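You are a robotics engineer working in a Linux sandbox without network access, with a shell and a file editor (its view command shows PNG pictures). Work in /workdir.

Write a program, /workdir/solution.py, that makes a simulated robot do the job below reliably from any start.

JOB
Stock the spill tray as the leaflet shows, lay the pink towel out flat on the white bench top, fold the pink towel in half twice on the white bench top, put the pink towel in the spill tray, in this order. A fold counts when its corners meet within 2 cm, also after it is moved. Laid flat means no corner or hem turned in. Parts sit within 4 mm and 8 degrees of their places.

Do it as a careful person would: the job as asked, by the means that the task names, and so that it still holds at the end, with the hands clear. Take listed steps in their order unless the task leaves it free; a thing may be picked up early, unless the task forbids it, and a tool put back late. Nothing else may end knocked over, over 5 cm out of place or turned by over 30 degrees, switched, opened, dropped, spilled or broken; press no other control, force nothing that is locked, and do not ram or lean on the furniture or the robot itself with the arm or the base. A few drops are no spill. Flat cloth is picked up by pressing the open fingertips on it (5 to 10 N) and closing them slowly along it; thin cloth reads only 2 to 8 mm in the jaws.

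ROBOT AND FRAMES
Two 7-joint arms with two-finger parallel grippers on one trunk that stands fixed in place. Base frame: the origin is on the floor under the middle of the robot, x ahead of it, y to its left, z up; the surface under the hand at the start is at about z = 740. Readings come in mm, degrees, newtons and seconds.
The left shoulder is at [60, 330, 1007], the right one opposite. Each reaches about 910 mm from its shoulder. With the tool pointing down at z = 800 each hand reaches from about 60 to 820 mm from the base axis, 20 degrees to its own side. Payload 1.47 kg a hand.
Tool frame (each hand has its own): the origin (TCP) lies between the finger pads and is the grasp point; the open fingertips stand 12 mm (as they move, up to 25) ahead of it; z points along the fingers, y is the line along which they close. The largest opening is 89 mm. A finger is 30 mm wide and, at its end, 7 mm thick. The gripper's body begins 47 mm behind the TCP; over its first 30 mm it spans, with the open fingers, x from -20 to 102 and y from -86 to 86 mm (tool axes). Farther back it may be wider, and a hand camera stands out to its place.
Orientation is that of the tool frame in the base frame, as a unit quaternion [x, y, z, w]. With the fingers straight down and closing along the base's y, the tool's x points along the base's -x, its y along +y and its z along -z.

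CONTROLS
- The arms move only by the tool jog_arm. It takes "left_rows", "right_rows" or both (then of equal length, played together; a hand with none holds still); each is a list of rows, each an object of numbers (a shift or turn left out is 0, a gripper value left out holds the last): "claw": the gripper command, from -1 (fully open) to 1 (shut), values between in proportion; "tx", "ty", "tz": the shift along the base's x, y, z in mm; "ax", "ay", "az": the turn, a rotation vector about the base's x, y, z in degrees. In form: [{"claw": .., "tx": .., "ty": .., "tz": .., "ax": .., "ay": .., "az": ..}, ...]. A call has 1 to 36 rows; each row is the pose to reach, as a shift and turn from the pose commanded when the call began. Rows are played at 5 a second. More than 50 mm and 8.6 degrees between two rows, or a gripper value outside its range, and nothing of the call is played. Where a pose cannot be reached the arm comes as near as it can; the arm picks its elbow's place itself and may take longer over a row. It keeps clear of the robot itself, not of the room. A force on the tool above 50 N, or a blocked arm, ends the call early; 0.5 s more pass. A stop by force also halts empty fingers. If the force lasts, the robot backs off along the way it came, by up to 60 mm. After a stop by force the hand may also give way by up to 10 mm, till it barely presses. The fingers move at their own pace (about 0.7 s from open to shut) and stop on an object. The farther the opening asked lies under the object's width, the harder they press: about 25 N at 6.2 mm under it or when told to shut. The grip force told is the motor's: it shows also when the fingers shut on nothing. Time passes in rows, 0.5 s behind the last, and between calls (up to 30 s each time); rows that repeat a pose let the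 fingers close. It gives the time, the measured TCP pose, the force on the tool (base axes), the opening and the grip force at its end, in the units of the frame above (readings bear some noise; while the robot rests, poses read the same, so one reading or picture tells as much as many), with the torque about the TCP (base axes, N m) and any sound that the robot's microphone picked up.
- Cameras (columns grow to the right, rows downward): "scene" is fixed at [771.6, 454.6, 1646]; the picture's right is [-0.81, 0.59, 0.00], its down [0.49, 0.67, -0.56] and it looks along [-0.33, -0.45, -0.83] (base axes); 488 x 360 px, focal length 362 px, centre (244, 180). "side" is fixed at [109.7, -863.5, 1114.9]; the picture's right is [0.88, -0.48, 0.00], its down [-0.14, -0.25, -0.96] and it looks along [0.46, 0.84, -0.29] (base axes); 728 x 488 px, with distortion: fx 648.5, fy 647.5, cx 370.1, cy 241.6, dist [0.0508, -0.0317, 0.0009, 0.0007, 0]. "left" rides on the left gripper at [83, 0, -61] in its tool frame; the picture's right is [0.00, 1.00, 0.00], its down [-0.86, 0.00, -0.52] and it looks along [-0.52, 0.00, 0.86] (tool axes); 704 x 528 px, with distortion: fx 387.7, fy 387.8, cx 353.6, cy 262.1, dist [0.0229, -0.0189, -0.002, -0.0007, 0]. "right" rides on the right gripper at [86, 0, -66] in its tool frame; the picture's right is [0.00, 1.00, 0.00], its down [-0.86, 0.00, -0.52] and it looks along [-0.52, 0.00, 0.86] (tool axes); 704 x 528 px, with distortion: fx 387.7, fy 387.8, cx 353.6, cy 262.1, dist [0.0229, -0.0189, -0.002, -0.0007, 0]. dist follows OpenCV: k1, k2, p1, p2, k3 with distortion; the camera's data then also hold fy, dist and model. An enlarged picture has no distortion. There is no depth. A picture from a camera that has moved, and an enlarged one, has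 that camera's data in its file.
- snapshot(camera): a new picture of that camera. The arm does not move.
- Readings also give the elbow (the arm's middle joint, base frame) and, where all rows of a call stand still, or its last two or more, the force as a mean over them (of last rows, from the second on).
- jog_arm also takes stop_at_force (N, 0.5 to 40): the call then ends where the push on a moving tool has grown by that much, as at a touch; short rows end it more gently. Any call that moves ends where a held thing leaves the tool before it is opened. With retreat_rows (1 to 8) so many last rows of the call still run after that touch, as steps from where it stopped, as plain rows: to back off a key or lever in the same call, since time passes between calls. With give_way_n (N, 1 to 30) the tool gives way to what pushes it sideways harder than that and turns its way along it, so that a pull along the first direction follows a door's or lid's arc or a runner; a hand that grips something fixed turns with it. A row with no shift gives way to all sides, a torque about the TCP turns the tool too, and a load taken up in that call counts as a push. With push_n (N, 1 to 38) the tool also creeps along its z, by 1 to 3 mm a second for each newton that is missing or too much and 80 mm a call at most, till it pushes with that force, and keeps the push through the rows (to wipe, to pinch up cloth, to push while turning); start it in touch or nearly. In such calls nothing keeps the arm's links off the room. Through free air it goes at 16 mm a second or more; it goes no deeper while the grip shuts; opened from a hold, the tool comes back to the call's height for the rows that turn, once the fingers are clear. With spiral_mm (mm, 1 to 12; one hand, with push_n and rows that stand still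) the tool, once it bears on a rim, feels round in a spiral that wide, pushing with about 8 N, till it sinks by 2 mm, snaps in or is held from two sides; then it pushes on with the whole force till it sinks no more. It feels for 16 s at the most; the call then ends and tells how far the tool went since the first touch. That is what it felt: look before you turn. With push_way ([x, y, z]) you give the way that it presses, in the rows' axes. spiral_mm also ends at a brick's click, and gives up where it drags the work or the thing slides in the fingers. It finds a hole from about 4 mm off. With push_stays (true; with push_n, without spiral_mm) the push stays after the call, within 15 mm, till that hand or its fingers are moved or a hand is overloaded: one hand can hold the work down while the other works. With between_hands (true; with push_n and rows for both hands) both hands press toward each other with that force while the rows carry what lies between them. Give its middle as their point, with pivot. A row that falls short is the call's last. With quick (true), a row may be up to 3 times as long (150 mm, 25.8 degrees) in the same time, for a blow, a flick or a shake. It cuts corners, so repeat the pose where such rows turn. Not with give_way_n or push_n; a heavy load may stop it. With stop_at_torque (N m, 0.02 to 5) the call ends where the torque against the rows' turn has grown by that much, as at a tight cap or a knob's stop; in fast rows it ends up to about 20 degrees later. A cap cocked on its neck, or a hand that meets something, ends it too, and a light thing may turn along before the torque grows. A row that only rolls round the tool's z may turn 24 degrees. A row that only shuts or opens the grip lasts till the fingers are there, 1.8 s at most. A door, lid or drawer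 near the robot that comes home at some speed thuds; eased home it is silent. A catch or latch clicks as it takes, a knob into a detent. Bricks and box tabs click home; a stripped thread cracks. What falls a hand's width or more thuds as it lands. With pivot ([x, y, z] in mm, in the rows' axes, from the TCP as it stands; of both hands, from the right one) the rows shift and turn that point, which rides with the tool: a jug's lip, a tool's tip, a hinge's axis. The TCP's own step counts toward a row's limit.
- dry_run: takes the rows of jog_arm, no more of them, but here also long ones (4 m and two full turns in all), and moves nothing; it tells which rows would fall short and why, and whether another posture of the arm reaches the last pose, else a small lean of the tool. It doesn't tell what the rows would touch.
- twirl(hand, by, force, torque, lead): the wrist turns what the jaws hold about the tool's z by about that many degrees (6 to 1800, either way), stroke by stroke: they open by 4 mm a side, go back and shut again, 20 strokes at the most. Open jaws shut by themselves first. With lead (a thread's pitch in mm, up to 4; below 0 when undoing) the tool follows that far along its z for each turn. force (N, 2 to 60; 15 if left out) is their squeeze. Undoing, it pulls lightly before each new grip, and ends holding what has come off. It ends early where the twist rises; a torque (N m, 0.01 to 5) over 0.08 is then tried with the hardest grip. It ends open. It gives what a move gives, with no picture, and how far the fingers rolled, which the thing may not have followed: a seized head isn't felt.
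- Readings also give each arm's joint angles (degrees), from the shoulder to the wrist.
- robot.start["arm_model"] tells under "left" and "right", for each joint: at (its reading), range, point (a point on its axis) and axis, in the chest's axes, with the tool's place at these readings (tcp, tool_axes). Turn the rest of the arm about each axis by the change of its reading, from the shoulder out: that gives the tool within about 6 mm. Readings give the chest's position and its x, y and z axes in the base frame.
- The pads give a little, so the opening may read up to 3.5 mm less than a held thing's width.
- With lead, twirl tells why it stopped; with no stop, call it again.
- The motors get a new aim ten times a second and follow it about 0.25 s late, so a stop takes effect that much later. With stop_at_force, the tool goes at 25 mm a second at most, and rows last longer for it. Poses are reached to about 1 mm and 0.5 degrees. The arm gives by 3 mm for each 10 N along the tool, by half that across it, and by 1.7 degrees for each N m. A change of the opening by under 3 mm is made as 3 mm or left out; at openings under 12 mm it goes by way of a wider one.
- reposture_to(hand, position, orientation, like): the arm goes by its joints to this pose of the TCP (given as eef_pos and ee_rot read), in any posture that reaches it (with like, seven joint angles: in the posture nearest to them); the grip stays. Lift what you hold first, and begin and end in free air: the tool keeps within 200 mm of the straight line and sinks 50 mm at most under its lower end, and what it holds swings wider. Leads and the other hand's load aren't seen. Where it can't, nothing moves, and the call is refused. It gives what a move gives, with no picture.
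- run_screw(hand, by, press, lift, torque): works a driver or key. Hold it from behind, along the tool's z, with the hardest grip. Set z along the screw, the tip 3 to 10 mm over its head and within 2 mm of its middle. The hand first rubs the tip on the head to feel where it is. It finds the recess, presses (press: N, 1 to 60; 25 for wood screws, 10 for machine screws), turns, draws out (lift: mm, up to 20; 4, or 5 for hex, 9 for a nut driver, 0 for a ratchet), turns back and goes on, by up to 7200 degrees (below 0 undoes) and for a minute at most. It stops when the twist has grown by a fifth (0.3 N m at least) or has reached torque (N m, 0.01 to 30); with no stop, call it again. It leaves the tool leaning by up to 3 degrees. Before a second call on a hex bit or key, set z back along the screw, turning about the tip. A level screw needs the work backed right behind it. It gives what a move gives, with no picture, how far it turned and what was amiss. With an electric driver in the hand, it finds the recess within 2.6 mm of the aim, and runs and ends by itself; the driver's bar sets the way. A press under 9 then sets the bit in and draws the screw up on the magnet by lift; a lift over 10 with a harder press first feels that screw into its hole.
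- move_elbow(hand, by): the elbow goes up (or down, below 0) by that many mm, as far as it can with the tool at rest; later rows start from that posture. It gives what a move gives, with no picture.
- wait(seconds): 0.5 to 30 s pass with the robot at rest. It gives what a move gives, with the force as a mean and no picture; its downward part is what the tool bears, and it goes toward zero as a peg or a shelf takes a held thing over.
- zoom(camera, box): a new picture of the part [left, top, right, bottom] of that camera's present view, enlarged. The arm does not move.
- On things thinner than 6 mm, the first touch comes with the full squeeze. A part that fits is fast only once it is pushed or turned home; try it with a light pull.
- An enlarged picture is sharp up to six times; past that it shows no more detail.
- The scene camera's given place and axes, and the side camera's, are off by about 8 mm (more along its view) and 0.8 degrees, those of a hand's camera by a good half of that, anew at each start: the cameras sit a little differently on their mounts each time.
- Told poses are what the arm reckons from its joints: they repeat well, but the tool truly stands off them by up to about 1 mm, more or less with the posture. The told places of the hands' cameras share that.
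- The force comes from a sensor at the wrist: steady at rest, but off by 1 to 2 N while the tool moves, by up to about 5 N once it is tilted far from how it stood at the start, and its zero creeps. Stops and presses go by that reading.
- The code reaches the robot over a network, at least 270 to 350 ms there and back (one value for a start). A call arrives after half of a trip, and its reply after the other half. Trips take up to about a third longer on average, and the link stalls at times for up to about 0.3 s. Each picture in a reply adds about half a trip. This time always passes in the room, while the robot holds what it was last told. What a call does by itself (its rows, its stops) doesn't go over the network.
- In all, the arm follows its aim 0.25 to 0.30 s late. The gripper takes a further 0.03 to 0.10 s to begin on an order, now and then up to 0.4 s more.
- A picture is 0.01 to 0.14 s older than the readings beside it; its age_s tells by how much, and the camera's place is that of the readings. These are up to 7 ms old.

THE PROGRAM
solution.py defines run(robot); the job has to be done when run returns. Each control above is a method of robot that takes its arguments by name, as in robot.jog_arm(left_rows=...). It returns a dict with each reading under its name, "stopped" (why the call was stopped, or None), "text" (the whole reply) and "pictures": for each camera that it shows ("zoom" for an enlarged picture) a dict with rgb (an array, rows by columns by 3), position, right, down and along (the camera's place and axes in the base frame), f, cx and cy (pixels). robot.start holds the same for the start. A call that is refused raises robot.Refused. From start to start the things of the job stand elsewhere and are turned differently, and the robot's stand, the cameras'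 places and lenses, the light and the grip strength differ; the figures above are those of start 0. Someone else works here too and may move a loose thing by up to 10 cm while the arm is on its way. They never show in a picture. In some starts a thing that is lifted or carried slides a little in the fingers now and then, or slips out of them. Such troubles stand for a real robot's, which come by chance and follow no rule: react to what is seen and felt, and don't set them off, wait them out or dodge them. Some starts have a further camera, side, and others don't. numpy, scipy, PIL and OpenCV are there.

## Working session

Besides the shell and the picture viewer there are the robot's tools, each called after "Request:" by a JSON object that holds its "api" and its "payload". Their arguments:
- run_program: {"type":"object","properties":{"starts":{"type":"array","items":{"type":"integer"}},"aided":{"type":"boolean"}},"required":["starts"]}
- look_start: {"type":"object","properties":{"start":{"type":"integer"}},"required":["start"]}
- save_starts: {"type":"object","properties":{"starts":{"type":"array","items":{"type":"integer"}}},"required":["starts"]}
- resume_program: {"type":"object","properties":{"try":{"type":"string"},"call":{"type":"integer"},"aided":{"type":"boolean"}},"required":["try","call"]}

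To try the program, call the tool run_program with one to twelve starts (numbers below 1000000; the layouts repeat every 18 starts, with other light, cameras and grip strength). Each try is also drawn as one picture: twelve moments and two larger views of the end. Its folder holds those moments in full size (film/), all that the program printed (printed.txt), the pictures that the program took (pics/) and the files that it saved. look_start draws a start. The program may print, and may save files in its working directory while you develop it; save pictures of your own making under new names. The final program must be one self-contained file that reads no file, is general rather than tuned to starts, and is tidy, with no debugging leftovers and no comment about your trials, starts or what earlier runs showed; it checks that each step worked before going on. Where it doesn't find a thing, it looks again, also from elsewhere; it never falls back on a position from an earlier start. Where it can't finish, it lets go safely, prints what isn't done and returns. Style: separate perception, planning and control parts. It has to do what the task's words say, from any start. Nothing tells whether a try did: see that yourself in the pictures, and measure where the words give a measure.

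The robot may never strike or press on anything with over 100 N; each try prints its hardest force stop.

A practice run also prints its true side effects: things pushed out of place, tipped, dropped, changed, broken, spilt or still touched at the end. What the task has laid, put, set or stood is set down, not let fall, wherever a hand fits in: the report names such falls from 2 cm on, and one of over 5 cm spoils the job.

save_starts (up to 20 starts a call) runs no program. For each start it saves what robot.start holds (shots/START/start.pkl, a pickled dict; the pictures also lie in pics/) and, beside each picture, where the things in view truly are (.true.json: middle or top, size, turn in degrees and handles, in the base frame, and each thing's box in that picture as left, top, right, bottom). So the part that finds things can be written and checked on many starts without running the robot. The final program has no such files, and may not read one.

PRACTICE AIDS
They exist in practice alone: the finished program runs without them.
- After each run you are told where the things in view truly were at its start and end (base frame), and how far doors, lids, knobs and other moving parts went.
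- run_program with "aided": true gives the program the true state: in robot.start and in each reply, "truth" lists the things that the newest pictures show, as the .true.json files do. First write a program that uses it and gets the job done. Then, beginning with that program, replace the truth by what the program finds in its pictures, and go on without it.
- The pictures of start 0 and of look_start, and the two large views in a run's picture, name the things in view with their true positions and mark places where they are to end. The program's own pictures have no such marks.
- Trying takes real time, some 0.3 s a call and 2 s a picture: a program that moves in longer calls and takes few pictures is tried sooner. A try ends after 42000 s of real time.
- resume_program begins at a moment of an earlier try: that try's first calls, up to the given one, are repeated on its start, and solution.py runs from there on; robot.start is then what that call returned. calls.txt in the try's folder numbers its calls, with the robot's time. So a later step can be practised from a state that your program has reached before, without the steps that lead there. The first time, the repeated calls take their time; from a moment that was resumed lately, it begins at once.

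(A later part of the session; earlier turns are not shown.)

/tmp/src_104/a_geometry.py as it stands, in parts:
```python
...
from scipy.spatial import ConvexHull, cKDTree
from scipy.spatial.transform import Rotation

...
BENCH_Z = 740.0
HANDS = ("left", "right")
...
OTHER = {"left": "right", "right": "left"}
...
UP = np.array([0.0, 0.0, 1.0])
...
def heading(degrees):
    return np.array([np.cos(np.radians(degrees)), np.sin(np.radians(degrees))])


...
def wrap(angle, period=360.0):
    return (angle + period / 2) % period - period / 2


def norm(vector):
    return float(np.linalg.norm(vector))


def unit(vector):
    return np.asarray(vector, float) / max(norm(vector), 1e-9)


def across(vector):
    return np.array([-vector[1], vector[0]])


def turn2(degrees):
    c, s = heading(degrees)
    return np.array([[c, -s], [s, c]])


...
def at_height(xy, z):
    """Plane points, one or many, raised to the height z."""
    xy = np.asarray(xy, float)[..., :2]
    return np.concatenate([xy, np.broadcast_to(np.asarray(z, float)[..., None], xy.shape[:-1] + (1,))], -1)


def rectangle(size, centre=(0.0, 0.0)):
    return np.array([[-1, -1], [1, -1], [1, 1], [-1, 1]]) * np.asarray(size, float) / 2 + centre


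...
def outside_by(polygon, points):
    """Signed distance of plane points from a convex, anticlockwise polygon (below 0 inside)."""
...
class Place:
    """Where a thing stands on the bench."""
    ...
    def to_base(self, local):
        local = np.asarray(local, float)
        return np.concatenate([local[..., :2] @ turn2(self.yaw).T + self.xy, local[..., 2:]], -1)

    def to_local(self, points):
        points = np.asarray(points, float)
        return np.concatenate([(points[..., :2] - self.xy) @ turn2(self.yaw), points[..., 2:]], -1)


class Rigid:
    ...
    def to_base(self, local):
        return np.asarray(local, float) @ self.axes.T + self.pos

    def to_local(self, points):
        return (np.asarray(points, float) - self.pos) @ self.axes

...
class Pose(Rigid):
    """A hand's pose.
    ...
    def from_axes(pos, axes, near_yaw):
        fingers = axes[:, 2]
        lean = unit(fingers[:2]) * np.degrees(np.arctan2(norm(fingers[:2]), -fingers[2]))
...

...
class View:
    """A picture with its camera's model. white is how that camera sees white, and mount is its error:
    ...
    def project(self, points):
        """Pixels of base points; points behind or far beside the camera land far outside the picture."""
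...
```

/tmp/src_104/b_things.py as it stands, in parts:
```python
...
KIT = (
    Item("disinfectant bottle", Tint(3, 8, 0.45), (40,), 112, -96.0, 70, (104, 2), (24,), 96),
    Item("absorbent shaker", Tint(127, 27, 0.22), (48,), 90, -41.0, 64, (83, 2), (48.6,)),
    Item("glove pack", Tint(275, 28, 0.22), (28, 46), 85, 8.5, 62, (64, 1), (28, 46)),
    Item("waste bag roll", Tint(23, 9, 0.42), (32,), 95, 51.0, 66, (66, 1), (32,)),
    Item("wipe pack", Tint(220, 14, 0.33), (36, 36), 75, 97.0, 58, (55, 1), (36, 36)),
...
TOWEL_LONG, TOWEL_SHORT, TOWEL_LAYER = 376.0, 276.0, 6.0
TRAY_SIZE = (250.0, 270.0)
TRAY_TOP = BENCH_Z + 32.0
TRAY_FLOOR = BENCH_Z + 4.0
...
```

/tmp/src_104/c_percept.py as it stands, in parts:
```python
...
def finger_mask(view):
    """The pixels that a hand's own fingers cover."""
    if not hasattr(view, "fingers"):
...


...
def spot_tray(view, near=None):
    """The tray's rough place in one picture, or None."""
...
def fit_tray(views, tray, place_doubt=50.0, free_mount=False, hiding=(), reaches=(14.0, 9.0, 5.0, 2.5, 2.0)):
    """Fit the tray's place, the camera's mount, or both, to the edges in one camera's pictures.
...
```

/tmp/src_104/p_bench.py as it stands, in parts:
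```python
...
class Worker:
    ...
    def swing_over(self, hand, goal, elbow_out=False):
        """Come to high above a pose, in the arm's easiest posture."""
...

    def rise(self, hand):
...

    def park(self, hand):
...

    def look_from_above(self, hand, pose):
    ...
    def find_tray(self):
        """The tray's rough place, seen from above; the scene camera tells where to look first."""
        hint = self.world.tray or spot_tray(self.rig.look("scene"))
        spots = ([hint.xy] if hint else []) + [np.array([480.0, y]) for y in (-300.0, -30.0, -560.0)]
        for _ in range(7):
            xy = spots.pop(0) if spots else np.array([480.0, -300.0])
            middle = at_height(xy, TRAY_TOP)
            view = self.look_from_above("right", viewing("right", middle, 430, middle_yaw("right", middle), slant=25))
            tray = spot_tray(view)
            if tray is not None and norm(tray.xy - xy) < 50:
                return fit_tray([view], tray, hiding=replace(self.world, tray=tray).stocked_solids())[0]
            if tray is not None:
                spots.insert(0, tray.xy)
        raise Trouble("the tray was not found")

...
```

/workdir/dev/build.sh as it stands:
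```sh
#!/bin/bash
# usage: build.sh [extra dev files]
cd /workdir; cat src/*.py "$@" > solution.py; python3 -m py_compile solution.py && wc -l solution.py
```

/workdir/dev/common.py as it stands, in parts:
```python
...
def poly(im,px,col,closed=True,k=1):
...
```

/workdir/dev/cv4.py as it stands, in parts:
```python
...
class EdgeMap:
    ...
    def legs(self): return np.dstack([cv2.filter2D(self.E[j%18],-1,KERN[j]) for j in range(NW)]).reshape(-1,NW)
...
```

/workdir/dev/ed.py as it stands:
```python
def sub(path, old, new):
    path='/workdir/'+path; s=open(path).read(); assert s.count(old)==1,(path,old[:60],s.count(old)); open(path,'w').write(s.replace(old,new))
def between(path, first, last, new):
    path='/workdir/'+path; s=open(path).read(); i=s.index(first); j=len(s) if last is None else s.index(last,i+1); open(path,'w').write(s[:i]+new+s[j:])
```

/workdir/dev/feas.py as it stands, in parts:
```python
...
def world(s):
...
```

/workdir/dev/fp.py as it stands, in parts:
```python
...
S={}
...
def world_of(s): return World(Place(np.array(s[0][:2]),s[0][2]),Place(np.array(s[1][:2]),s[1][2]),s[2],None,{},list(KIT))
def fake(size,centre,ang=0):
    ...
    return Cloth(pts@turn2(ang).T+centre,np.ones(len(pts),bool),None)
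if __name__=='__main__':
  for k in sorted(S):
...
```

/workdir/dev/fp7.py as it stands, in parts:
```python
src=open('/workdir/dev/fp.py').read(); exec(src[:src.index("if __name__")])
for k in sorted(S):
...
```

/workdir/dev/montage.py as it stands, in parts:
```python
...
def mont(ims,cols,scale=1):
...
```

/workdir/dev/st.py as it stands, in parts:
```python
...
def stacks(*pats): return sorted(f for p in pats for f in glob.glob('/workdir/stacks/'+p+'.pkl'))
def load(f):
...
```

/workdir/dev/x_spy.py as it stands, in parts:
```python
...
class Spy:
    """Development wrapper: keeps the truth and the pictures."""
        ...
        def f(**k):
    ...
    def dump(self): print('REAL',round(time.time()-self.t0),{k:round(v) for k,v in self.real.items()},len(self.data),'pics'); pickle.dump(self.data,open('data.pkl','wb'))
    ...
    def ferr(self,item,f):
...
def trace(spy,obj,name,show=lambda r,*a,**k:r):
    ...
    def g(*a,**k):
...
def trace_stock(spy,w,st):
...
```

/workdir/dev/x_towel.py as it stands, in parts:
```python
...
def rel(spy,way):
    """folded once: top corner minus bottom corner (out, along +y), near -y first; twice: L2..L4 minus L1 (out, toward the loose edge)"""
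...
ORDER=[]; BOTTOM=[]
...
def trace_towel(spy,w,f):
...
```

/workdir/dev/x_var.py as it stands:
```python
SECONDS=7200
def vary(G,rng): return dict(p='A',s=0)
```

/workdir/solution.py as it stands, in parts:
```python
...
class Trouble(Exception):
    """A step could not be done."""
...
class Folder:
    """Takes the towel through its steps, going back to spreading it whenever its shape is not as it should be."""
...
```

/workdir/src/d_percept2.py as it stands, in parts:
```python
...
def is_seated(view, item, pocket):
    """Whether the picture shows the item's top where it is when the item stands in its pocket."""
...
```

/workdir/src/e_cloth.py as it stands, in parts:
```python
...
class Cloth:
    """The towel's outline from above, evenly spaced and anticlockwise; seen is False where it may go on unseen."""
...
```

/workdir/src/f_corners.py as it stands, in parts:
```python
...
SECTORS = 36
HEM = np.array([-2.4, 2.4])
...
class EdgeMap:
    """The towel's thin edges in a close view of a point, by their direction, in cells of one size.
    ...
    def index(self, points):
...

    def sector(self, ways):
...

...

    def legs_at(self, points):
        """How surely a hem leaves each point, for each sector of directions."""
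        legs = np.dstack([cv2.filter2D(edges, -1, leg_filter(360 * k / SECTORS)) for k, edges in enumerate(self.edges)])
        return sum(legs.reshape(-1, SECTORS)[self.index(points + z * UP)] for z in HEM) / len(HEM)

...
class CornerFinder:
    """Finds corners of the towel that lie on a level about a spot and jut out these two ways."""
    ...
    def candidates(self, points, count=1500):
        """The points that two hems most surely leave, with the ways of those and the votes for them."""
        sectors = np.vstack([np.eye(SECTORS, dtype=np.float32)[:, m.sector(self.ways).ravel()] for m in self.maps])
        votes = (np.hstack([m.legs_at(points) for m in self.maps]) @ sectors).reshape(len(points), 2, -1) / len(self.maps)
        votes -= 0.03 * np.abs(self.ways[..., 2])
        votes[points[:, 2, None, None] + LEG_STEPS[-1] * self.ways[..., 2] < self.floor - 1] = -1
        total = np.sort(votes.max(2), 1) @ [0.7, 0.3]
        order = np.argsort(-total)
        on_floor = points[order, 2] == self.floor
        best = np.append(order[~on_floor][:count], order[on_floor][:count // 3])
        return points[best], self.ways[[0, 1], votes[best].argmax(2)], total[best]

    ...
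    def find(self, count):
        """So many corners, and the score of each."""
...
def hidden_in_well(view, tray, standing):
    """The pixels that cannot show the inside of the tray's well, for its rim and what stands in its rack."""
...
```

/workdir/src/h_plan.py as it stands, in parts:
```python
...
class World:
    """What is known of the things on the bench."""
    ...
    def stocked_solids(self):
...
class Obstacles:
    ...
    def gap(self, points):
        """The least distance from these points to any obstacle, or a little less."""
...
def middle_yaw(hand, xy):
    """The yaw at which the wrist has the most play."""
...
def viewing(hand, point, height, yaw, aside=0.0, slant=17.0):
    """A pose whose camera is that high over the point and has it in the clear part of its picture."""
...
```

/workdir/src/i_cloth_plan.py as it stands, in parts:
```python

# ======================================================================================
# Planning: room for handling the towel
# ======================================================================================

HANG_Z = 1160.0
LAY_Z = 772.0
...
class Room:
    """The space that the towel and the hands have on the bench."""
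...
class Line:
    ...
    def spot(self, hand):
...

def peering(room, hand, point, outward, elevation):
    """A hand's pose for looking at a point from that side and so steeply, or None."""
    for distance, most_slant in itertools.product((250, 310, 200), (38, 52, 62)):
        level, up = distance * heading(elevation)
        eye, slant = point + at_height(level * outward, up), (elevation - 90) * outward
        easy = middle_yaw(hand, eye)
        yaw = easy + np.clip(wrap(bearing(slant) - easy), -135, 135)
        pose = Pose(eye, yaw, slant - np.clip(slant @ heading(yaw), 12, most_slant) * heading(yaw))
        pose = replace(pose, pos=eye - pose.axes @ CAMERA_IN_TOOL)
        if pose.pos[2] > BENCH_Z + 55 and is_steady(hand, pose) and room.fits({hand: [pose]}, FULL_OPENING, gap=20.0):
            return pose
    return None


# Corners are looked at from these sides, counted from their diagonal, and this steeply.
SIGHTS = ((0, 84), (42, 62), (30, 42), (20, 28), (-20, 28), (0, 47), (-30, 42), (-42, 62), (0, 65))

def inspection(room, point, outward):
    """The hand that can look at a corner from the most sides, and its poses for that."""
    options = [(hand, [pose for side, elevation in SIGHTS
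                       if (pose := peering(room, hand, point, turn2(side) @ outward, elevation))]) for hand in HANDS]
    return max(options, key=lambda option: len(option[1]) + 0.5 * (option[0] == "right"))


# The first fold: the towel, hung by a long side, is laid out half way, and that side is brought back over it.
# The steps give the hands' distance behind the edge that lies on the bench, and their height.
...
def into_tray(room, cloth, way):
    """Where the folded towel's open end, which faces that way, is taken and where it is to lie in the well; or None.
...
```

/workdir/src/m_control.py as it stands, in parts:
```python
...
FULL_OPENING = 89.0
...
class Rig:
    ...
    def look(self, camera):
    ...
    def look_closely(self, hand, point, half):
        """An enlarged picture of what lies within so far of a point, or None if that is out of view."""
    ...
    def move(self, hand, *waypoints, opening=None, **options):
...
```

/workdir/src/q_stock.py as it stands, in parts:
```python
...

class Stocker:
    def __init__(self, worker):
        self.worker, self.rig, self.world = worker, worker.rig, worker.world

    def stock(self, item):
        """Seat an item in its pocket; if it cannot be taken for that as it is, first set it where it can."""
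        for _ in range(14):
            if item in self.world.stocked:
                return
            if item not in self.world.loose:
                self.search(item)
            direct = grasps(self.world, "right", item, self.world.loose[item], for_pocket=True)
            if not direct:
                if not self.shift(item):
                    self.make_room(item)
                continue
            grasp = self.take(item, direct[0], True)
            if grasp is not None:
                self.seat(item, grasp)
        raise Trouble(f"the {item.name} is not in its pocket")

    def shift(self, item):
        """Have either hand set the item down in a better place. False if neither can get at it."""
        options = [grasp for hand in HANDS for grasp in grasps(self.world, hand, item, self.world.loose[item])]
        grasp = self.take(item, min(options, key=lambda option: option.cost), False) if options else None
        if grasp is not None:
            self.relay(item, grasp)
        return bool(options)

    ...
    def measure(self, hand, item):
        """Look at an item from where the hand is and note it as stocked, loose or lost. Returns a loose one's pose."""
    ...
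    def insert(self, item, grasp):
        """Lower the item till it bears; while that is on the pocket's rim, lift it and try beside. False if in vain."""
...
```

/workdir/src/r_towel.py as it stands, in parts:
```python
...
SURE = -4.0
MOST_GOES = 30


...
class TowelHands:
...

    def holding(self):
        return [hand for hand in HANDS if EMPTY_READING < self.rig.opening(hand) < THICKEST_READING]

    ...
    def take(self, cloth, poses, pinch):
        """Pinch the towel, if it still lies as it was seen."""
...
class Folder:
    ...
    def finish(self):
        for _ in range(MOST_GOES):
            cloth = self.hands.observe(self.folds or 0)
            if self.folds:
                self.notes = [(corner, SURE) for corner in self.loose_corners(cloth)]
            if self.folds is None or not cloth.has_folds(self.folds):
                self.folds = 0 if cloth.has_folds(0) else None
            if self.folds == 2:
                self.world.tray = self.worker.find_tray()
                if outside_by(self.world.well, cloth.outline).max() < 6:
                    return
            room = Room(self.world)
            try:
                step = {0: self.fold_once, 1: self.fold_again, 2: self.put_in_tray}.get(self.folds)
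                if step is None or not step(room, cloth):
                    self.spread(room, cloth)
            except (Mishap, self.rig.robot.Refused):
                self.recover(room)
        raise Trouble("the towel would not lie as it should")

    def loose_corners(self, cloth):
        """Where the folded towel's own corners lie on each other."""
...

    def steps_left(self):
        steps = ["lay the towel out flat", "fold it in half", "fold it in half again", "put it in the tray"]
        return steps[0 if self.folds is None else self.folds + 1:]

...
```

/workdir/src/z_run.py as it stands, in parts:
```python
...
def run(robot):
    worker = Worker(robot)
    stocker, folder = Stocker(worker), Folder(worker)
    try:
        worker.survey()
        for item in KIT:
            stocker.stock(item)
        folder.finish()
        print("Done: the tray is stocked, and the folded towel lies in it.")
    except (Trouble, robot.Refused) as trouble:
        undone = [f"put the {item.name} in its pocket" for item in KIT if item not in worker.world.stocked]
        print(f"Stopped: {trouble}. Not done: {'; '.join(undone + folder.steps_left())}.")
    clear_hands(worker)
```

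```bash
cd /workdir && export OMP_NUM_THREADS=1 OPENBLAS_NUM_THREADS=1 && for r in runs/129_*; do echo $r $(stat -c %y $r/log.txt | cut -c12-19) $(ls $r/pics | wc -l) $(stat -c %y $r/pics/$(ls -t $r/pics | head -1) | cut -c12-19) $(grep -o ' t[0-9]*\]' $r/log.txt | tail -1) $(grep -o 'REAL [0-9]*' $r/log.txt); done; tail -qn1 runs/129_start{78,82}/log.txt | cut -c1-150; free -g | head -2
python3 - <<'E'
import sys; sys.path.insert(0,'dev')
from ed import *
sub('src/i_cloth_plan.py','''        eye, slant = point + at_height(level * outward, up), (elevation - 90) * outward
        easy''','''        eye, slant = point + at_height(level * outward, up), (elevation - 90) * outward
        if room.obstacles.gap(np.linspace(point.clip(min=[-np.inf, -np.inf, TRAY_TOP + 1]), eye, 30)) < 0:
            return None
        easy''')
E
cat > dev/fp8.py <<'E'
src=open('/workdir/dev/fp.py').read(); exec(src[:src.index("if __name__")])
ALL=SIGHTS+((50,48),(-50,48),(45,32),(-45,32),(25,74),(-25,74),(65,70),(-65,70),(68,40),(-68,40))
print(ALL)
for k in sorted(S):
    room=Room(world_of(S[k])); tray=room.world.tray
    pk=fake((137,183),(425,125),0); g=into_tray(room,pk,heading(90))[1]; on=g.way; out=turn2(45)@on; p=at_height(g.pos[:2]+55*across(on)-10*out,758)
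    print('%2d'%k,'rack' if on@heading(tray.yaw)>0 else 'free',tray.to_local(p).round(),[''.join('x' if peering(room,h,p,turn2(s)@out,e) else '.' for s,e in ALL) for h in HANDS])
E
python3 dev/fp8.py
```

```text
runs/129_start72 12:58:11 752 00:00:00 t2731] REAL 7305
runs/129_start73 12:58:31 914 00:00:00 t2842] REAL 7328
runs/129_start74 11:01:13 104 00:00:00 t374] REAL 307
runs/129_start75 12:58:02 890 00:00:00 t2788] REAL 7298
runs/129_start76 12:56:15 508 00:00:00 t2461] REAL 7210
runs/129_start77 12:44:05 770 00:00:00 t2672]
runs/129_start78 12:44:45 712 00:00:00 t2662]
runs/129_start79 13:03:49 816 00:00:00 t2986] REAL 7663
runs/129_start80 13:02:41 844 00:00:00 t3033] REAL 7595
runs/129_start81 12:58:56 696 00:00:00 t2656] REAL 7355
runs/129_start82 12:43:39 768 00:00:00 t2621]
runs/129_start83 12:58:28 748 00:00:00 t2721] REAL 7323
  RUB {'push': 6.0, 'inset': 30.0, 'z0': -0.2, 'h': 12, 'F': 6.0, 'v': [13.0, 5.0], 'before': [[0.0, 0.0], [17.0, -7.0], [15.0, -12.0], [-2.0, -11.0]]
  [1261] smooth [5.0, 4.3] {'l':[[-13,12,-13],[-30,18,-25]],'r':[[-16,-11,-27],[-38,-13,-26]]}
               total        used        free      shared  buff/cache   available
Mem:               3           0           2           0           1           3
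((0, 84), (42, 62), (30, 42), (20, 28), (-20, 28), (0, 47), (-30, 42), (-42, 62), (0, 65), (50, 48), (-50, 48), (45, 32), (-45, 32), (25, 74), (-25, 74), (65, 70), (-65, 70), (68, 40), (-68, 40))
 0 free [-78. -86. 758.] ['.xxxxxxxxxxxxxxxxxx', 'x.xxxxxxx.x.xxx.x.x']
 1 free [-78. -86. 758.] ['...................', 'xxxxxxx.xx.xxxxx.x.']
 2 free [-78. -86. 758.] ['...................', 'xxxxxxxxxxxxxxxxxxx']
 3 free [-78. -86. 758.] ['.xxxxxxxxxxxx.xx.xx', 'x.xxxxxxx.x.xxx.x.x']
 4 rack [ 78.  17. 758.] ['xx...xxxxxx.xxxxx.x', 'xxx..x.x.xxx.x.xx.x']
 5 free [-78. -86. 758.] ['...................', 'xxxxxxxxxxxxxxxxxxx']
 6 rack [ 78.  17. 758.] ['xxx..xxxxxxxxxxxx.x', 'x.x.xxxxx.x.xxx.x.x']
 7 free [-78. -86. 758.] ['...................', 'xxx..xxxxxx.xxxxxxx']
 8 free [-78. -86. 758.] ['...................', 'xxxxxx..xx.x.x.xxxx']
 9 free [-78. -86. 758.] ['...................', 'xxxxxx..xx.x.x.x.x.']
10 free [-78. -86. 758.] ['...................', 'xxxxxxxxxxxxxxxx.x.']
11 rack [ 78.  17. 758.] ['...................', 'xxx.xxxxxxxxxxxx...']
12 free [-78. -86. 758.] ['...................', 'xxxxxxxxxxxxxxxx.x.']
13 free [-78. -86. 758.] ['.xxxxxxxxxxxxx.xxxx', 'xxxxxxxxxxxxxxxxxxx']
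14 free [-78. -86. 758.] ['.xxxxxxxxxxxxxxxxxx', 'xxxxxxxxxxxxxxxxxxx']
15 free [-78. -86. 758.] ['.xxxxxx.xx.xxx...x.', 'xxxxxxxxxxxxxxxxxxx']
16 rack [ 78.  17. 758.] ['x.........x.xx.x..x', 'xxx.xxx.xx.x.xxx..x']
17 free [-78. -86. 758.] ['xxxx.x.xxxxxxxxxxxx', 'xxxxxxxxxxxxxxx.x.x']
```

```bash
cd /workdir && export OMP_NUM_THREADS=1 OPENBLAS_NUM_THREADS=1 && python3 - <<'E'
import sys; sys.path.insert(0,'dev')
from ed import *
p='src/i_cloth_plan.py'
s=open(p).read()
a=s.index('def peering('); b=s.index('# The first fold:')
block=s[a:b]; s=s[:a]+s[b:]
block=block.replace('point.clip(min=[-np.inf, -np.inf, TRAY_TOP + 1])','at_height(point, TRAY_TOP + 1)')
i=block.index('# Corners are looked at'); j=block.index('def inspection')
block=block[i:j]+block[:i]+block[j:]
head='''# ======================================================================================
# Planning: folding the towel and putting it in the tray'''
s=s.replace(head,'''# ======================================================================================
# Planning: looking closely at corners
# ======================================================================================

'''+block+head)
open(p,'w').write(s)
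p='src/r_towel.py'
sub(p,'MOST_GOES = 30\n','MOST_GOES = 130\nWIDEST_GAP, LEAST_CORNER_SCORE = 18.5, 5.0\n')
sub(p,'''    def holding(self):''','''    def corner_gap(self, spot, outwards):
        """How far apart the folded towel's four corners lie, about this spot of the bench or the well;
        None if they cannot all be made out."""
        point = spot + at_height(-8 * outwards.sum(0), 2 * TOWEL_LAYER)
        hand, poses = inspection(Room(self.world), point, unit(outwards.sum(0)))
        self.worker.park(OTHER[hand])
        maps = []
        for pose in poses:
            if pose is poses[0]:
                self.worker.swing_over(hand, pose)
            self.rig.move(hand, pose, opening=FULL_OPENING)
            view = self.rig.look_closely(hand, point, 50)
            if view and spot[2] == TRAY_FLOOR:
                maps.append(EdgeMap(view, point, hidden_in_well(view, self.world.tray, self.world.stocked_solids())))
            elif view:
                maps.append(EdgeMap(view, point, finger_mask(view)))
        self.worker.rise(hand)
        if len(maps) < 3:
            return None
        corners, scores = CornerFinder(maps, spot, outwards).find(4)
        return float(pdist(corners[:, :2]).max()) if scores.min() > LEAST_CORNER_SCORE else None

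    def holding(self):''')
sub(p,'''                self.world.tray = self.worker.find_tray()
                if outside_by(self.world.well, cloth.outline).max() < 6:
                    return
''','''                self.world.tray = self.worker.find_tray()
                if not self.corners_meet(cloth):
                    self.folds = None
                elif outside_by(self.world.well, cloth.outline).max() < 6:
                    return
''')
sub(p,'''    def steps_left(self):''','''    def corners_meet(self, cloth):
        corner, way = self.loose_corners(cloth)[0], -self.fold_faces
        level = TRAY_FLOOR if outside_by(self.world.well, cloth.middle)[0] < 0 else BENCH_Z
        gap = self.hands.corner_gap(at_height(corner, level), np.array([way, across(way)]))
        print("Not all four corners can be made out." if gap is None else f"The corners lie within {gap:.0f} mm.")
        return gap is not None and gap < WIDEST_GAP

    def steps_left(self):''')
sub('src/a_geometry.py','from scipy.spatial.transform','from scipy.spatial.distance import pdist\nfrom scipy.spatial.transform')
sub('src/q_stock.py','''class Stocker:
    def __init__(self, worker):
        self.worker, self.rig, self.world = worker, worker.rig, worker.world
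''','''class Stocker:
    def __init__(self, worker):
        self.worker, self.rig, self.world = worker, worker.rig, worker.world

    def stock_kit(self):
        for item in KIT:
            self.stock(item)

    def check_kit(self):
        """See that each item still stands in its pocket, and put back any that does not."""
        self.world.tray = self.worker.find_tray()
        view = self.rig.look("right")
        for item in KIT:
            pocket = self.world.pocket(item)
            if not is_seated(view, item, pocket):
                self.world.stocked.remove(item)
                top = pocket.to_base(item.height * UP)
                self.worker.look_from_above("right", viewing("right", top, 260, middle_yaw("right", top)))
                self.measure("right", item)
        self.stock_kit()
''')
sub('src/z_run.py','''        for item in KIT:
            stocker.stock(item)
        folder.finish()
''','''        stocker.stock_kit()
        folder.finish()
        stocker.check_kit()
''')
E
sed -n '/^def finger_mask/,/^def along/p' src/c_percept.py
cat > dev/seat.py <<'E'
exec(open('/workdir/dev/st.py').read())
for run in sys.argv[1:]:
    out=[]; ends=[]
    for e in pickle.load(open(f'/workdir/runs/{run}/data.pkl','rb')):
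        T={t['name']:t for t in e['truth'] if 'centre' in t}; r=e['reading']
        if 'kind' in e: ends.append(np.sign(e['out']@across(e['way'])) if e['kind']!='strip' else 1)
        if e['cam']!='right' or 'kind' in e or 'spill tray' not in T: continue
        pose=Pose.from_axes(np.array(r['right_eef_pos']),Rotation.from_quat(r['right_ee_rot']).as_matrix(),0); t=T['spill tray']; tray=Place(np.array(t['centre'][:2]),t['yaw']); m=at_height(tray.xy,TRAY_TOP)
        if norm(viewing('right',m,430,middle_yaw('right',m),slant=25).pos-pose.pos)>8: continue
        v=View(e['pic'],e['white'],e['mount'],pose,89.); w=World(tray,stocked=list(KIT)); w.tray=fit_tray([v],spot_tray(v),hiding=w.stocked_solids())[0]
        out.append(''.join('x' if is_seated(v,i,w.pocket(i)) else '.' for i in KIT)+' %.1f'%norm(w.tray.xy-tray.xy))
    print(run,out,min(ends))
E
python3 dev/seat.py 129_start72 129_start73 129_start76 129_start80 129_start83
python3 - <<'E'
exec(open('/workdir/dev/st.py').read())
print([round(max(finger_mask(v).mean() for v in load(f)['views']),2) for f in stacks('*_0[23]_bench','*_0[34]_tray')])
E
```

```text
def finger_mask(view):
    """The pixels that a hand's own fingers cover."""
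    if not hasattr(view, "fingers"):
        solids = [] if view.hand_pose is None else map(view.hand_pose.to_base, finger_solids(view.opening))
        view.fingers = covered_by(view, solids, 5)
    return view.fingers


def along_outline(outline, spacing):
129_start72 ['xxxxx 1.7', 'xxxxx 1.7', 'xxxxx 1.6', 'xxxxx 1.8', 'xxxxx 0.8', 'xxxxx 0.9'] 1
129_start73 ['xxxxx 5.8', 'xxxxx 5.6', 'xxxxx 5.6', 'xxxxx 5.4', 'xxxxx 5.6', 'xxxxx 5.7', 'xxxxx 5.5', 'xxxxx 5.4'] 1
129_start76 ['xxxxx 3.9', 'xxx.x 0.6', 'xxxxx 0.4'] 1
129_start80 ['xxxxx 1.2', 'xxxxx 1.0', 'xxxxx 1.0', 'xxxxx 1.2', 'xxxxx 1.1', 'xxxxx 1.1', 'xxxxx 1.3'] 1
129_start83 ['xxxxx 1.6', 'xxxxx 5.1', 'xxxxx 4.3', 'xxxxx 1.5', 'xxxxx 4.8', 'xxxxx 4.4'] 1
[np.float64(0.0), np.float64(0.0), np.float64(0.0), np.float64(0.0), np.float64(0.0), np.float64(0.0), np.float64(0.0), np.float64(0.0), np.float64(0.0), np.float64(0.0), np.float64(0.0), np.float64(0.0), np.float64(0.0), np.float64(0.0)]
```

```bash
cd /workdir && export OMP_NUM_THREADS=1 OPENBLAS_NUM_THREADS=1 && sed -n '/^def find_edges/,/^class LevelMap/p;/^def tray_edges/,$p' src/c_percept.py && cat > dev/seat2.py <<'E'
exec(open('/workdir/dev/st.py').read())
V=[]
for run in sorted(glob.glob('/workdir/runs/129_*/data.pkl')):
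    for e in pickle.load(open(run,'rb')):
        T={t['name']:t for t in e['truth'] if 'centre' in t}; r=e['reading']
        if e['cam']!='right' or 'kind' in e or 'spill tray' not in T or '74' in run: continue
        pose=Pose.from_axes(np.array(r['right_eef_pos']),Rotation.from_quat(r['right_ee_rot']).as_matrix(),0); t=T['spill tray']; tray=Place(np.array(t['centre'][:2]),t['yaw']); m=at_height(tray.xy,TRAY_TOP)
        if norm(viewing('right',m,430,middle_yaw('right',m),slant=25).pos-pose.pos)>8: continue
        V.append((run[23:25]+'@'+e['tag'],View(e['pic'],e['white'],e['mount'],pose,89.),tray))
pickle.dump(V,open('/workdir/stacks/trayviews','wb'))
E
python3 dev/seat2.py; cat > dev/seat3.py <<'E'
exec(open('/workdir/dev/st.py').read())
ims=[]; last=''
for n,v,tray in pickle.load(open('/workdir/stacks/trayviews','rb')):
    r=spot_tray(v); f,_,sh=fit_tray([v],r,hiding=World(r,stocked=list(KIT)).stocked_solids())
    if norm(f.xy-tray.xy)>2.5:
        print(n,tray.to_local(r.xy),round(wrap(r.yaw-tray.yaw),1),tray.to_local(f.xy),round(wrap(f.yaw-tray.yaw),1),round(sh,2))
        if n[:2]!=last: im=v.rgb.copy(); poly(im,v.project(f.to_base(at_height(rectangle(TRAY_SIZE),TRAY_TOP))),(0,0,255)); ims.append(im[40:440,150:560,::-1]); last=n[:2]
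cv2.imwrite('/workdir/view/a.png',mont(ims[:3],3))
E
python3 dev/seat3.py
```

```text
def find_edges(image, pixels, normals, reach, least_step):
    """How far along each normal the nearest strong edge lies, and whether there is one.

    In an image of one channel an edge is a fall; in a colour image it is any change.
    """
    steps = np.arange(-reach - 1.0, reach + 1.01, 0.5)
    profile = sample(image, pixels[:, None] + steps[None, :, None] * normals[:, None])
    fall = profile[:, :-4] - profile[:, 4:]
    if fall.ndim == 3:
        fall = np.linalg.norm(fall, axis=2)
    best = np.argmax(fall * (1 - 0.3 * (steps[2:-2] / reach) ** 2), 1)
    inner = np.clip(best, 1, fall.shape[1] - 2)
    before, peak, after = (fall[np.arange(len(fall)), inner + k] for k in (-1, 0, 1))
    fine = np.clip((before - after) / np.minimum(2 * (before - 2 * peak + after), -1e-6), -1, 1)
    return steps[2:-2][inner] + 0.5 * fine, (best == inner) & (peak > least_step)


def clear_pixels(view, pixels, margin, hidden=False):
    rows, columns = view.rgb.shape[:2]
    at = np.clip(np.round(pixels).astype(int), 0, [columns - 1, rows - 1])
    return view.shows(pixels, margin) & ~(finger_mask(view) | hidden)[at[:, 1], at[:, 0]]


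class LevelMap:
def tray_edges(view, tray, reach, hiding):
    """The tray's edges near their expected places: points of its model, their pixels, their normals, and
    the number of points at which an edge should have been seen."""
    eye = tray.to_local(view.position)
    rim, rim_ways = along_outline(rectangle(TRAY_SIZE), 6.0)
    outward = -across(rim_ways.T).T
    facing = ((eye[:2] - rim) * outward).sum(1) > 0
    groups = [(at_height(rim, np.where(facing, BENCH_Z, TRAY_TOP)), rim_ways, outward,
               tint_strength(view, YELLOW), 12.0)]
    points, ways = map(np.concatenate, zip(*(along_outline(pocket_outline(item), 4.0) for item in KIT)))
    groups.append((at_height(points, TRAY_TOP), ways, across(ways.T).T, brightness(view), 10.0))
    hidden = covered_by(view, hiding, int(reach) + 2)
    found, in_sight = [], 0
    for points, ways, sides, image, least_step in groups:
        pixels, ahead, aside = (view.project(tray.to_base(points + at_height(shift, 0.0)))
                                for shift in (0 * ways, ways, sides))
        normals = across((ahead - pixels).T).T
        normals *= (np.sign(((aside - pixels) * normals).sum(1)) / np.linalg.norm(normals, axis=1))[:, None]
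        offsets, good = find_edges(image, pixels, normals, reach, least_step)
        clear = clear_pixels(view, pixels, reach + 2, hidden)
        in_sight += clear.sum()
        found.append(np.hstack([points, pixels + offsets[:, None] * normals, normals])[good & clear])
    found = np.concatenate(found)
    return found[:, :3], found[:, 3:5], found[:, 5:], in_sight


def fit_tray(views, tray, place_doubt=50.0, free_mount=False, hiding=(), reaches=(14.0, 9.0, 5.0, 2.5, 2.0)):
    """Fit the tray's place, the camera's mount, or both, to the edges in one camera's pictures.

    Returns the place, the mount and the share of the edges in sight that agree with them in the poorest picture.
    """
    mount = views[0].mount
    free = np.array([place_doubt > 0] * 3 + [free_mount] * 6)
    values = np.concatenate([tray.xy, [tray.yaw], mount])
    expected = np.append(values[:3], np.zeros(6))
    doubt = np.array([place_doubt, place_doubt, place_doubt / 3] + [0.6] * 3 + [5.0] * 3)

    def misses(chosen, edges):
        values[free] = chosen
        result = []
        for view, (points, pixels, normals, _) in zip(views, edges):
            view.set_mount(values[3:])
            result.append(((view.project(Place(values[:2], values[2]).to_base(points)) - pixels) * normals).sum(1))
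        return result

    for reach_mm in reaches:
        place = Place(values[:2].copy(), values[2])
        edges = [tray_edges(view, place, max(reach_mm / view.pixel_size(at_height(place.xy, TRAY_TOP)), 2.0), hiding)
                 for view in views]
        if sum(len(found[0]) for found in edges) < 12:
            return tray, mount, 0.0
        fit = least_squares(lambda x: np.concatenate(misses(x, edges) + [(x - expected[free]) / doubt[free]]),
                            values[free], loss="cauchy", f_scale=reach_mm / 4)
        left_over = misses(fit.x, edges)
    share = min((np.abs(miss) < 1.2).sum() / max(found[3], 20) for miss, found in zip(left_over, edges))
    return Place(values[:2].copy(), values[2]), values[3:].copy(), share


def refine_tray(view, tray, hiding):
    """The tray's exact place, if the picture shows it within a few millimetres of the given one; else None."""
    place, _, share = fit_tray([view], tray, place_doubt=0.5, hiding=hiding, reaches=(4.0, 2.5, 2.0))
    return place if share > 0.5 else None
73@371 [0.3 1. ] 0.0 [-5.8  0.7] -0.2 0.65
73@418 [0.3 1. ] 0.0 [-5.6  0.6] -0.2 0.66
73@701 [0.3 1. ] 0.0 [-5.5  0.8] -0.2 0.64
73@748 [0.3 1. ] 0.0 [-5.4  0.4] -0.2 0.66
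73@984 [0.3 1. ] 0.0 [-5.5  1. ] -0.3 0.66
73@1031 [0.3 1. ] 0.0 [-5.7  0.4] -0.2 0.64
73@1271 [0.3 1. ] 0.0 [-5.5  0.7] -0.2 0.66
73@1318 [0.3 1. ] 0.0 [-5.4  0.6] -0.2 0.67
79@339 [ 0.4 -1.3] -1.0 [-0.3  3.4] 0.1 1.0
79@384 [ 0.4 -1.3] -1.0 [-0.2  3.4] 0.1 1.0
79@592 [ 0.4 -1.3] -1.0 [-0.1  3.6] 0.0 1.0
79@638 [ 0.4 -1.3] -1.0 [-0.1  3.5] 0.1 1.0
79@992 [ 0.4 -1.3] -1.0 [-0.2  3.7] 0.1 1.0
79@1203 [ 0.4 -1.3] -1.0 [-0.2  3.6] 0.0 1.0
79@1249 [-1.3  4. ] -1.0 [0.  3.8] 0.0 1.0
83@387 [-0.2 -1. ] 1.0 [ 4.9 -1.2] 0.4 0.74
83@660 [-0.2 -1. ] 1.0 [ 4.2 -1. ] 0.4 0.76
83@960 [-0.2 -1. ] 1.0 [ 4.6 -1.3] 0.3 0.75
83@1006 [-0.2 -1. ] 1.0 [ 4.3 -1.3] 0.3 0.74
```

View /workdir/view/a.png

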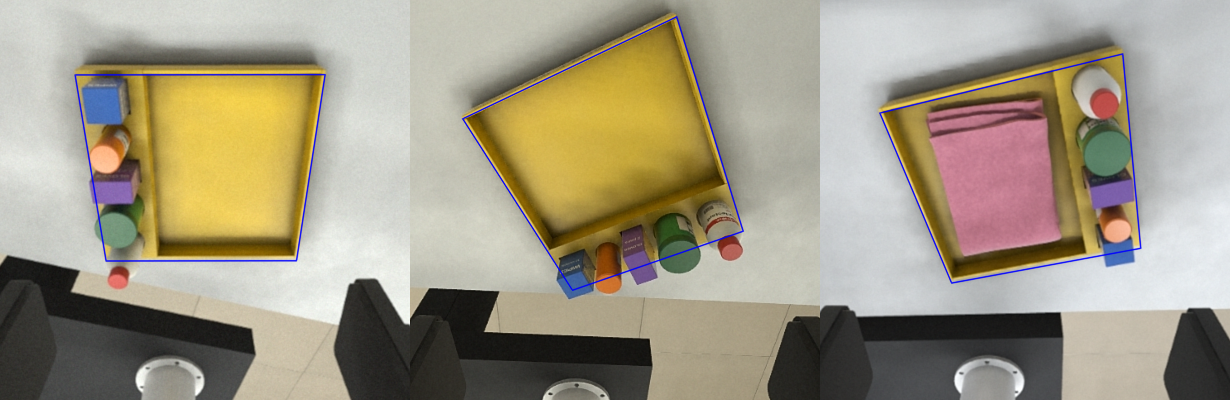

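```bash
cd /workdir && export OMP_NUM_THREADS=1 OPENBLAS_NUM_THREADS=1 && python3 - <<'E'
import sys; sys.path.insert(0,'dev')
from ed import *
sub('src/c_percept.py','''def refine_tray(''','''def measure_tray(view, rough, hiding):
    """The tray's place: the better fit of a wide and of a narrow search about the rough one."""
    fits = [fit_tray([view], rough, hiding=hiding), fit_tray([view], rough, hiding=hiding, reaches=(4.0, 2.5, 2.0))]
    return max(fits, key=lambda fit: fit[2])[0]


def refine_tray(''')
sub('src/p_bench.py','fit_tray([view], tray, hiding=replace(self.world, tray=tray).stocked_solids())[0]','measure_tray(view, tray, replace(self.world, tray=tray).stocked_solids())')
sub('src/p_bench.py',"The tray's rough place, seen","The tray's place, seen")
E
python3 - <<'E'
exec(open('/workdir/dev/st.py').read())
print([(n,round(norm(measure_tray(v,r:=spot_tray(v),World(r,stocked=list(KIT)).stocked_solids()).xy-tray.xy),1)) for n,v,tray in pickle.load(open('/workdir/stacks/trayviews','rb')) if n[:2] in('73','83','79')])
E
cat > dev/x_whole.py <<'E'


def spied(robot):
    import sys; sys.stdout=open('log.txt','w',buffering=1)
    spy=Spy(robot); G=Folder.finish.__globals__; kept=[]; W0,S0,F0=G['Worker'],G['Stocker'],G['Folder']; box={'s':0}
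    def worker(r): w=box['w']=W0(r); spy.rig=w.rig; return w
    def stocker(w):
        st=S0(w); trace_stock(spy,w,st); trace(spy,st,'stock',lambda r,it:'STOCKED %s %s'%(it.name,spy.ferr(it,w.world.pocket(it)))); return st
    def folder(w):
        f=F0(w); trace_towel(spy,w,f); H=f.hands; g=H.corner_gap; o=H.observe
        def gap(spot,outs):
            spy.data=[]; r=g(spot,outs); box['s']+=1; kind='tray' if spot[2]>741 else 'bench'
            for e in spy.data:
                if 'dist' not in e['pic'] or not np.any(e['pic']['dist']): kept.append(dict(e,kind=kind,stack=box['s'],xy=spot[:2],out=unit(outs.sum(0)),way=outs[0],order=list(ORDER),outline=None,cycle=0,hand=e['cam']))
            print('  [%d] GAP'%spy.n,kind,r and round(r,1),box.pop('sc',None),rel(spy,outs[0])); return r
        def observe(folds=0):
            if time.time()-spy.t0>SECONDS and not folds: raise Trouble('dev time is up')
            spy.data=[]; r=o(folds)
            if folds: kept.append(spy.data[-1])
            return r
        H.corner_gap,H.observe=gap,observe; find=CornerFinder.find
        def find2(self,n): r=find(self,n); box['sc']=(len(self.maps),r[1].round().tolist()); return r
        CornerFinder.find=find2
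        for name in('fold_once','fold_again','put_in_tray'): trace(spy,f,name,lambda r,*a:'' if r else 'NO PLAN')
        return f
    G.update(Worker=worker,Stocker=stocker,Folder=folder)
    try: plain_run(spy)
    except Exception: traceback.print_exc(file=sys.stdout)
    spy.data=kept; spy.dump()
plain_run,run=run,spied
E
echo "SECONDS=6000" > dev/x_var.py; dev/build.sh dev/x_spy.py dev/x_towel.py dev/x_var.py dev/x_whole.py; python3 - <<'E'
import pickle,glob
d=pickle.load(open(sorted(glob.glob('/workdir/stacks/*bench.pkl'))[0],'rb')); print({k:v for k,v in d['views'][0][0].items() if k!='rgb'})
E
python3 -m pyflakes solution.py 2>&1 | head; cat dev/ft.py
```

```text
[('73@371', 1.2), ('73@418', 1.5), ('73@701', 1.2), ('73@748', 0.9), ('73@984', 1.1), ('73@1031', 1.2), ('73@1271', 1.0), ('73@1318', 1.0), ('79@339', 3.4), ('79@384', 3.4), ('79@592', 3.6), ('79@638', 3.5), ('79@992', 3.8), ('79@1203', 3.6), ('79@1249', 3.8), ('83@342', 1.6), ('83@387', 1.3), ('83@660', 1.1), ('83@706', 1.5), ('83@960', 1.4), ('83@1006', 1.2)]
3095 solution.py
{'position': array([ 319. ,  205.4, 1005.6]), 'right': array([0.773 , 0.6344, 0.0009]), 'down': array([ 0.5737, -0.6999,  0.4253]), 'along': array([ 0.2704, -0.3283, -0.9051]), 'f': 1335.9, 'cx': 341.8, 'cy': 734.6, 'age_s': 0.095}
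python3.13: No module named pyflakes
"""ft.py runs : table of the fold attempts"""
import re,sys,glob
import numpy as np
def table(pats):
  rows=[]
  for run in [r for a in pats for r in sorted(glob.glob('/workdir/runs/'+a),key=lambda r:int(r.split('start')[1]))]:
    if not glob.glob(run+'/log.txt'): continue
    for part in open(run+'/log.txt').read().split('\nPAR ')[1:]:
        R=dict(run=run,start=run.split('start')[1],par=eval(part.split('\n')[0].split(' ',1)[1]),ev=[],rel=[],sides=[],at=[],read=[])
        for l in part.splitlines()[1:]:
            m=re.search(r'\[(\d+) t\d+\] observe f(\d).*ang (\S+) sides \[(.*?)\]',l)
            if m:
                if m[2]=='0' and R['ev'][-1:]!=['pinch'] : break
                r=re.search(r'REL (\[\[.*?\]\])',l)
                if r: R['rel'].append(eval(r[1])); R['sides'].append([int(x) for x in m[4].split()]); R['at'].append(int(m[1])); R['ev'].append(('a%s '%m[3] if m[2]=='1' else '')+r[1].replace(' ','').replace('],[','|')[1:-1]+(' M'+re.search(r'max (\d+)',l)[1] if 'max' in l else '')+('W' if 'well' in l else ' d%d'%(R['sides'][-1][0]-R['sides'][-1][2]) if m[2]=='2' else ''))
                if 'well' in l: break
            m=re.search(r"take \{.*?\} \{'l': (\S+), 'r': (\S+)\}",l)
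            if m: R['ev'].append('%s/%s'%(m[1],m[2])); R['read'].append((float(m[1]),float(m[2])))
            m=re.search(r"scoop \{'r': \((\S+),",l)
            if m: R['ev'].append('sc'+m[1])
            m=re.match(r'  (REJECTED|NO PLAN)',l)
            if m: R['ev'].append(m[1][:5]); break
            if 'MISHAP' in l: R['ev'].append(l.split()[-1])
            if 'Error' in l: R['ev'].append(l[:30])
        R['n']=re.search(r'\[(\d+)',part); R['n']=R['n'] and R['n'][1]; rows.append(R)
  return rows
if __name__=='__main__':
    for R in sorted(table(sys.argv[1:]),key=lambda R:str(list(R['par'].values())[0])): print(R['start']+'@'+str(R['n']),''.join(map(str,R['par'].values())),*R['ev'])
```

```bash
cd /workdir && export OMP_NUM_THREADS=1 OPENBLAS_NUM_THREADS=1 && cat > dev/mock.py <<'E'
src=open('/workdir/dev/fp.py').read(); exec(src[:src.index("if __name__")]); SS=S
exec(open('/workdir/dev/st.py').read().split('\n',1)[1])
from unittest.mock import MagicMock
import resource
for f in stacks('129_76_*bench','129_76_*_tray','129_73_0*_tray'):
    d=load(f); w=MagicMock(); w.world=world_of(SS[int(d['name'][4:6])%18]); t=d['things'].get('spill tray')
    if t: w.world.tray=Place(np.array(t['centre'][:2]),t['yaw'])
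    w.rig.look_closely.side_effect=d['views']+[None]*9
    F=Folder(w); F.folds=2; F.fold_faces=-d['way']; print(d['name'],F.corners_meet(Cloth(d['outline'],None,None)),pdist(d['true'][:,:2]).max().round())
print(resource.getrusage(0).ru_maxrss//1024,'MB')
E
python3 dev/mock.py
```

```text
The corners lie within 17 mm.
129_73_04_tray True 18.0
The corners lie within 23 mm.
129_73_09_tray False 24.0
The corners lie within 30 mm.
129_76_03_bench False 30.0
The corners lie within 30 mm.
129_76_06_bench False 31.0
The corners lie within 25 mm.
129_76_09_bench False 26.0
754 MB
```

```bash
cd /workdir && export OMP_NUM_THREADS=1 OPENBLAS_NUM_THREADS=1 && python3 - <<'E'
import sys; sys.path.insert(0,'dev')
from ed import *
sub('src/f_corners.py','''        sectors = np.vstack([np.eye(SECTORS, dtype=np.float32)[:, m.sector(self.ways).ravel()] for m in self.maps])
        votes = (np.hstack([m.legs_at(points) for m in self.maps]) @ sectors).reshape(len(points), 2, -1) / len(self.maps)
''','''        votes = sum(edge_map.legs_at(points, self.ways) for edge_map in self.maps) / len(self.maps)
''')
sub('src/f_corners.py','''    def legs_at(self, points):
        """How surely a hem leaves each point, for each sector of directions."""''','''    def legs_at(self, points, ways):
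        """How surely a hem leaves each of these points in each of these ways."""''')
sub('src/f_corners.py','''        return sum(legs.reshape(-1, SECTORS)[self.index(points + z * UP)] for z in HEM) / len(HEM)''','''        hems = sum(legs.reshape(-1, SECTORS)[self.index(points + z * UP)] for z in HEM) / len(HEM)
        return hems.take(self.sector(ways), 1)''')
E
time python3 dev/mock.py | tail -2; dev/build.sh dev/x_spy.py dev/x_towel.py dev/x_var.py dev/x_whole.py
```

```text
129_76_09_bench False 26.0
664 MB
3095 solution.py
real	0m7.000s
user	0m6.695s
sys	0m0.360s
```

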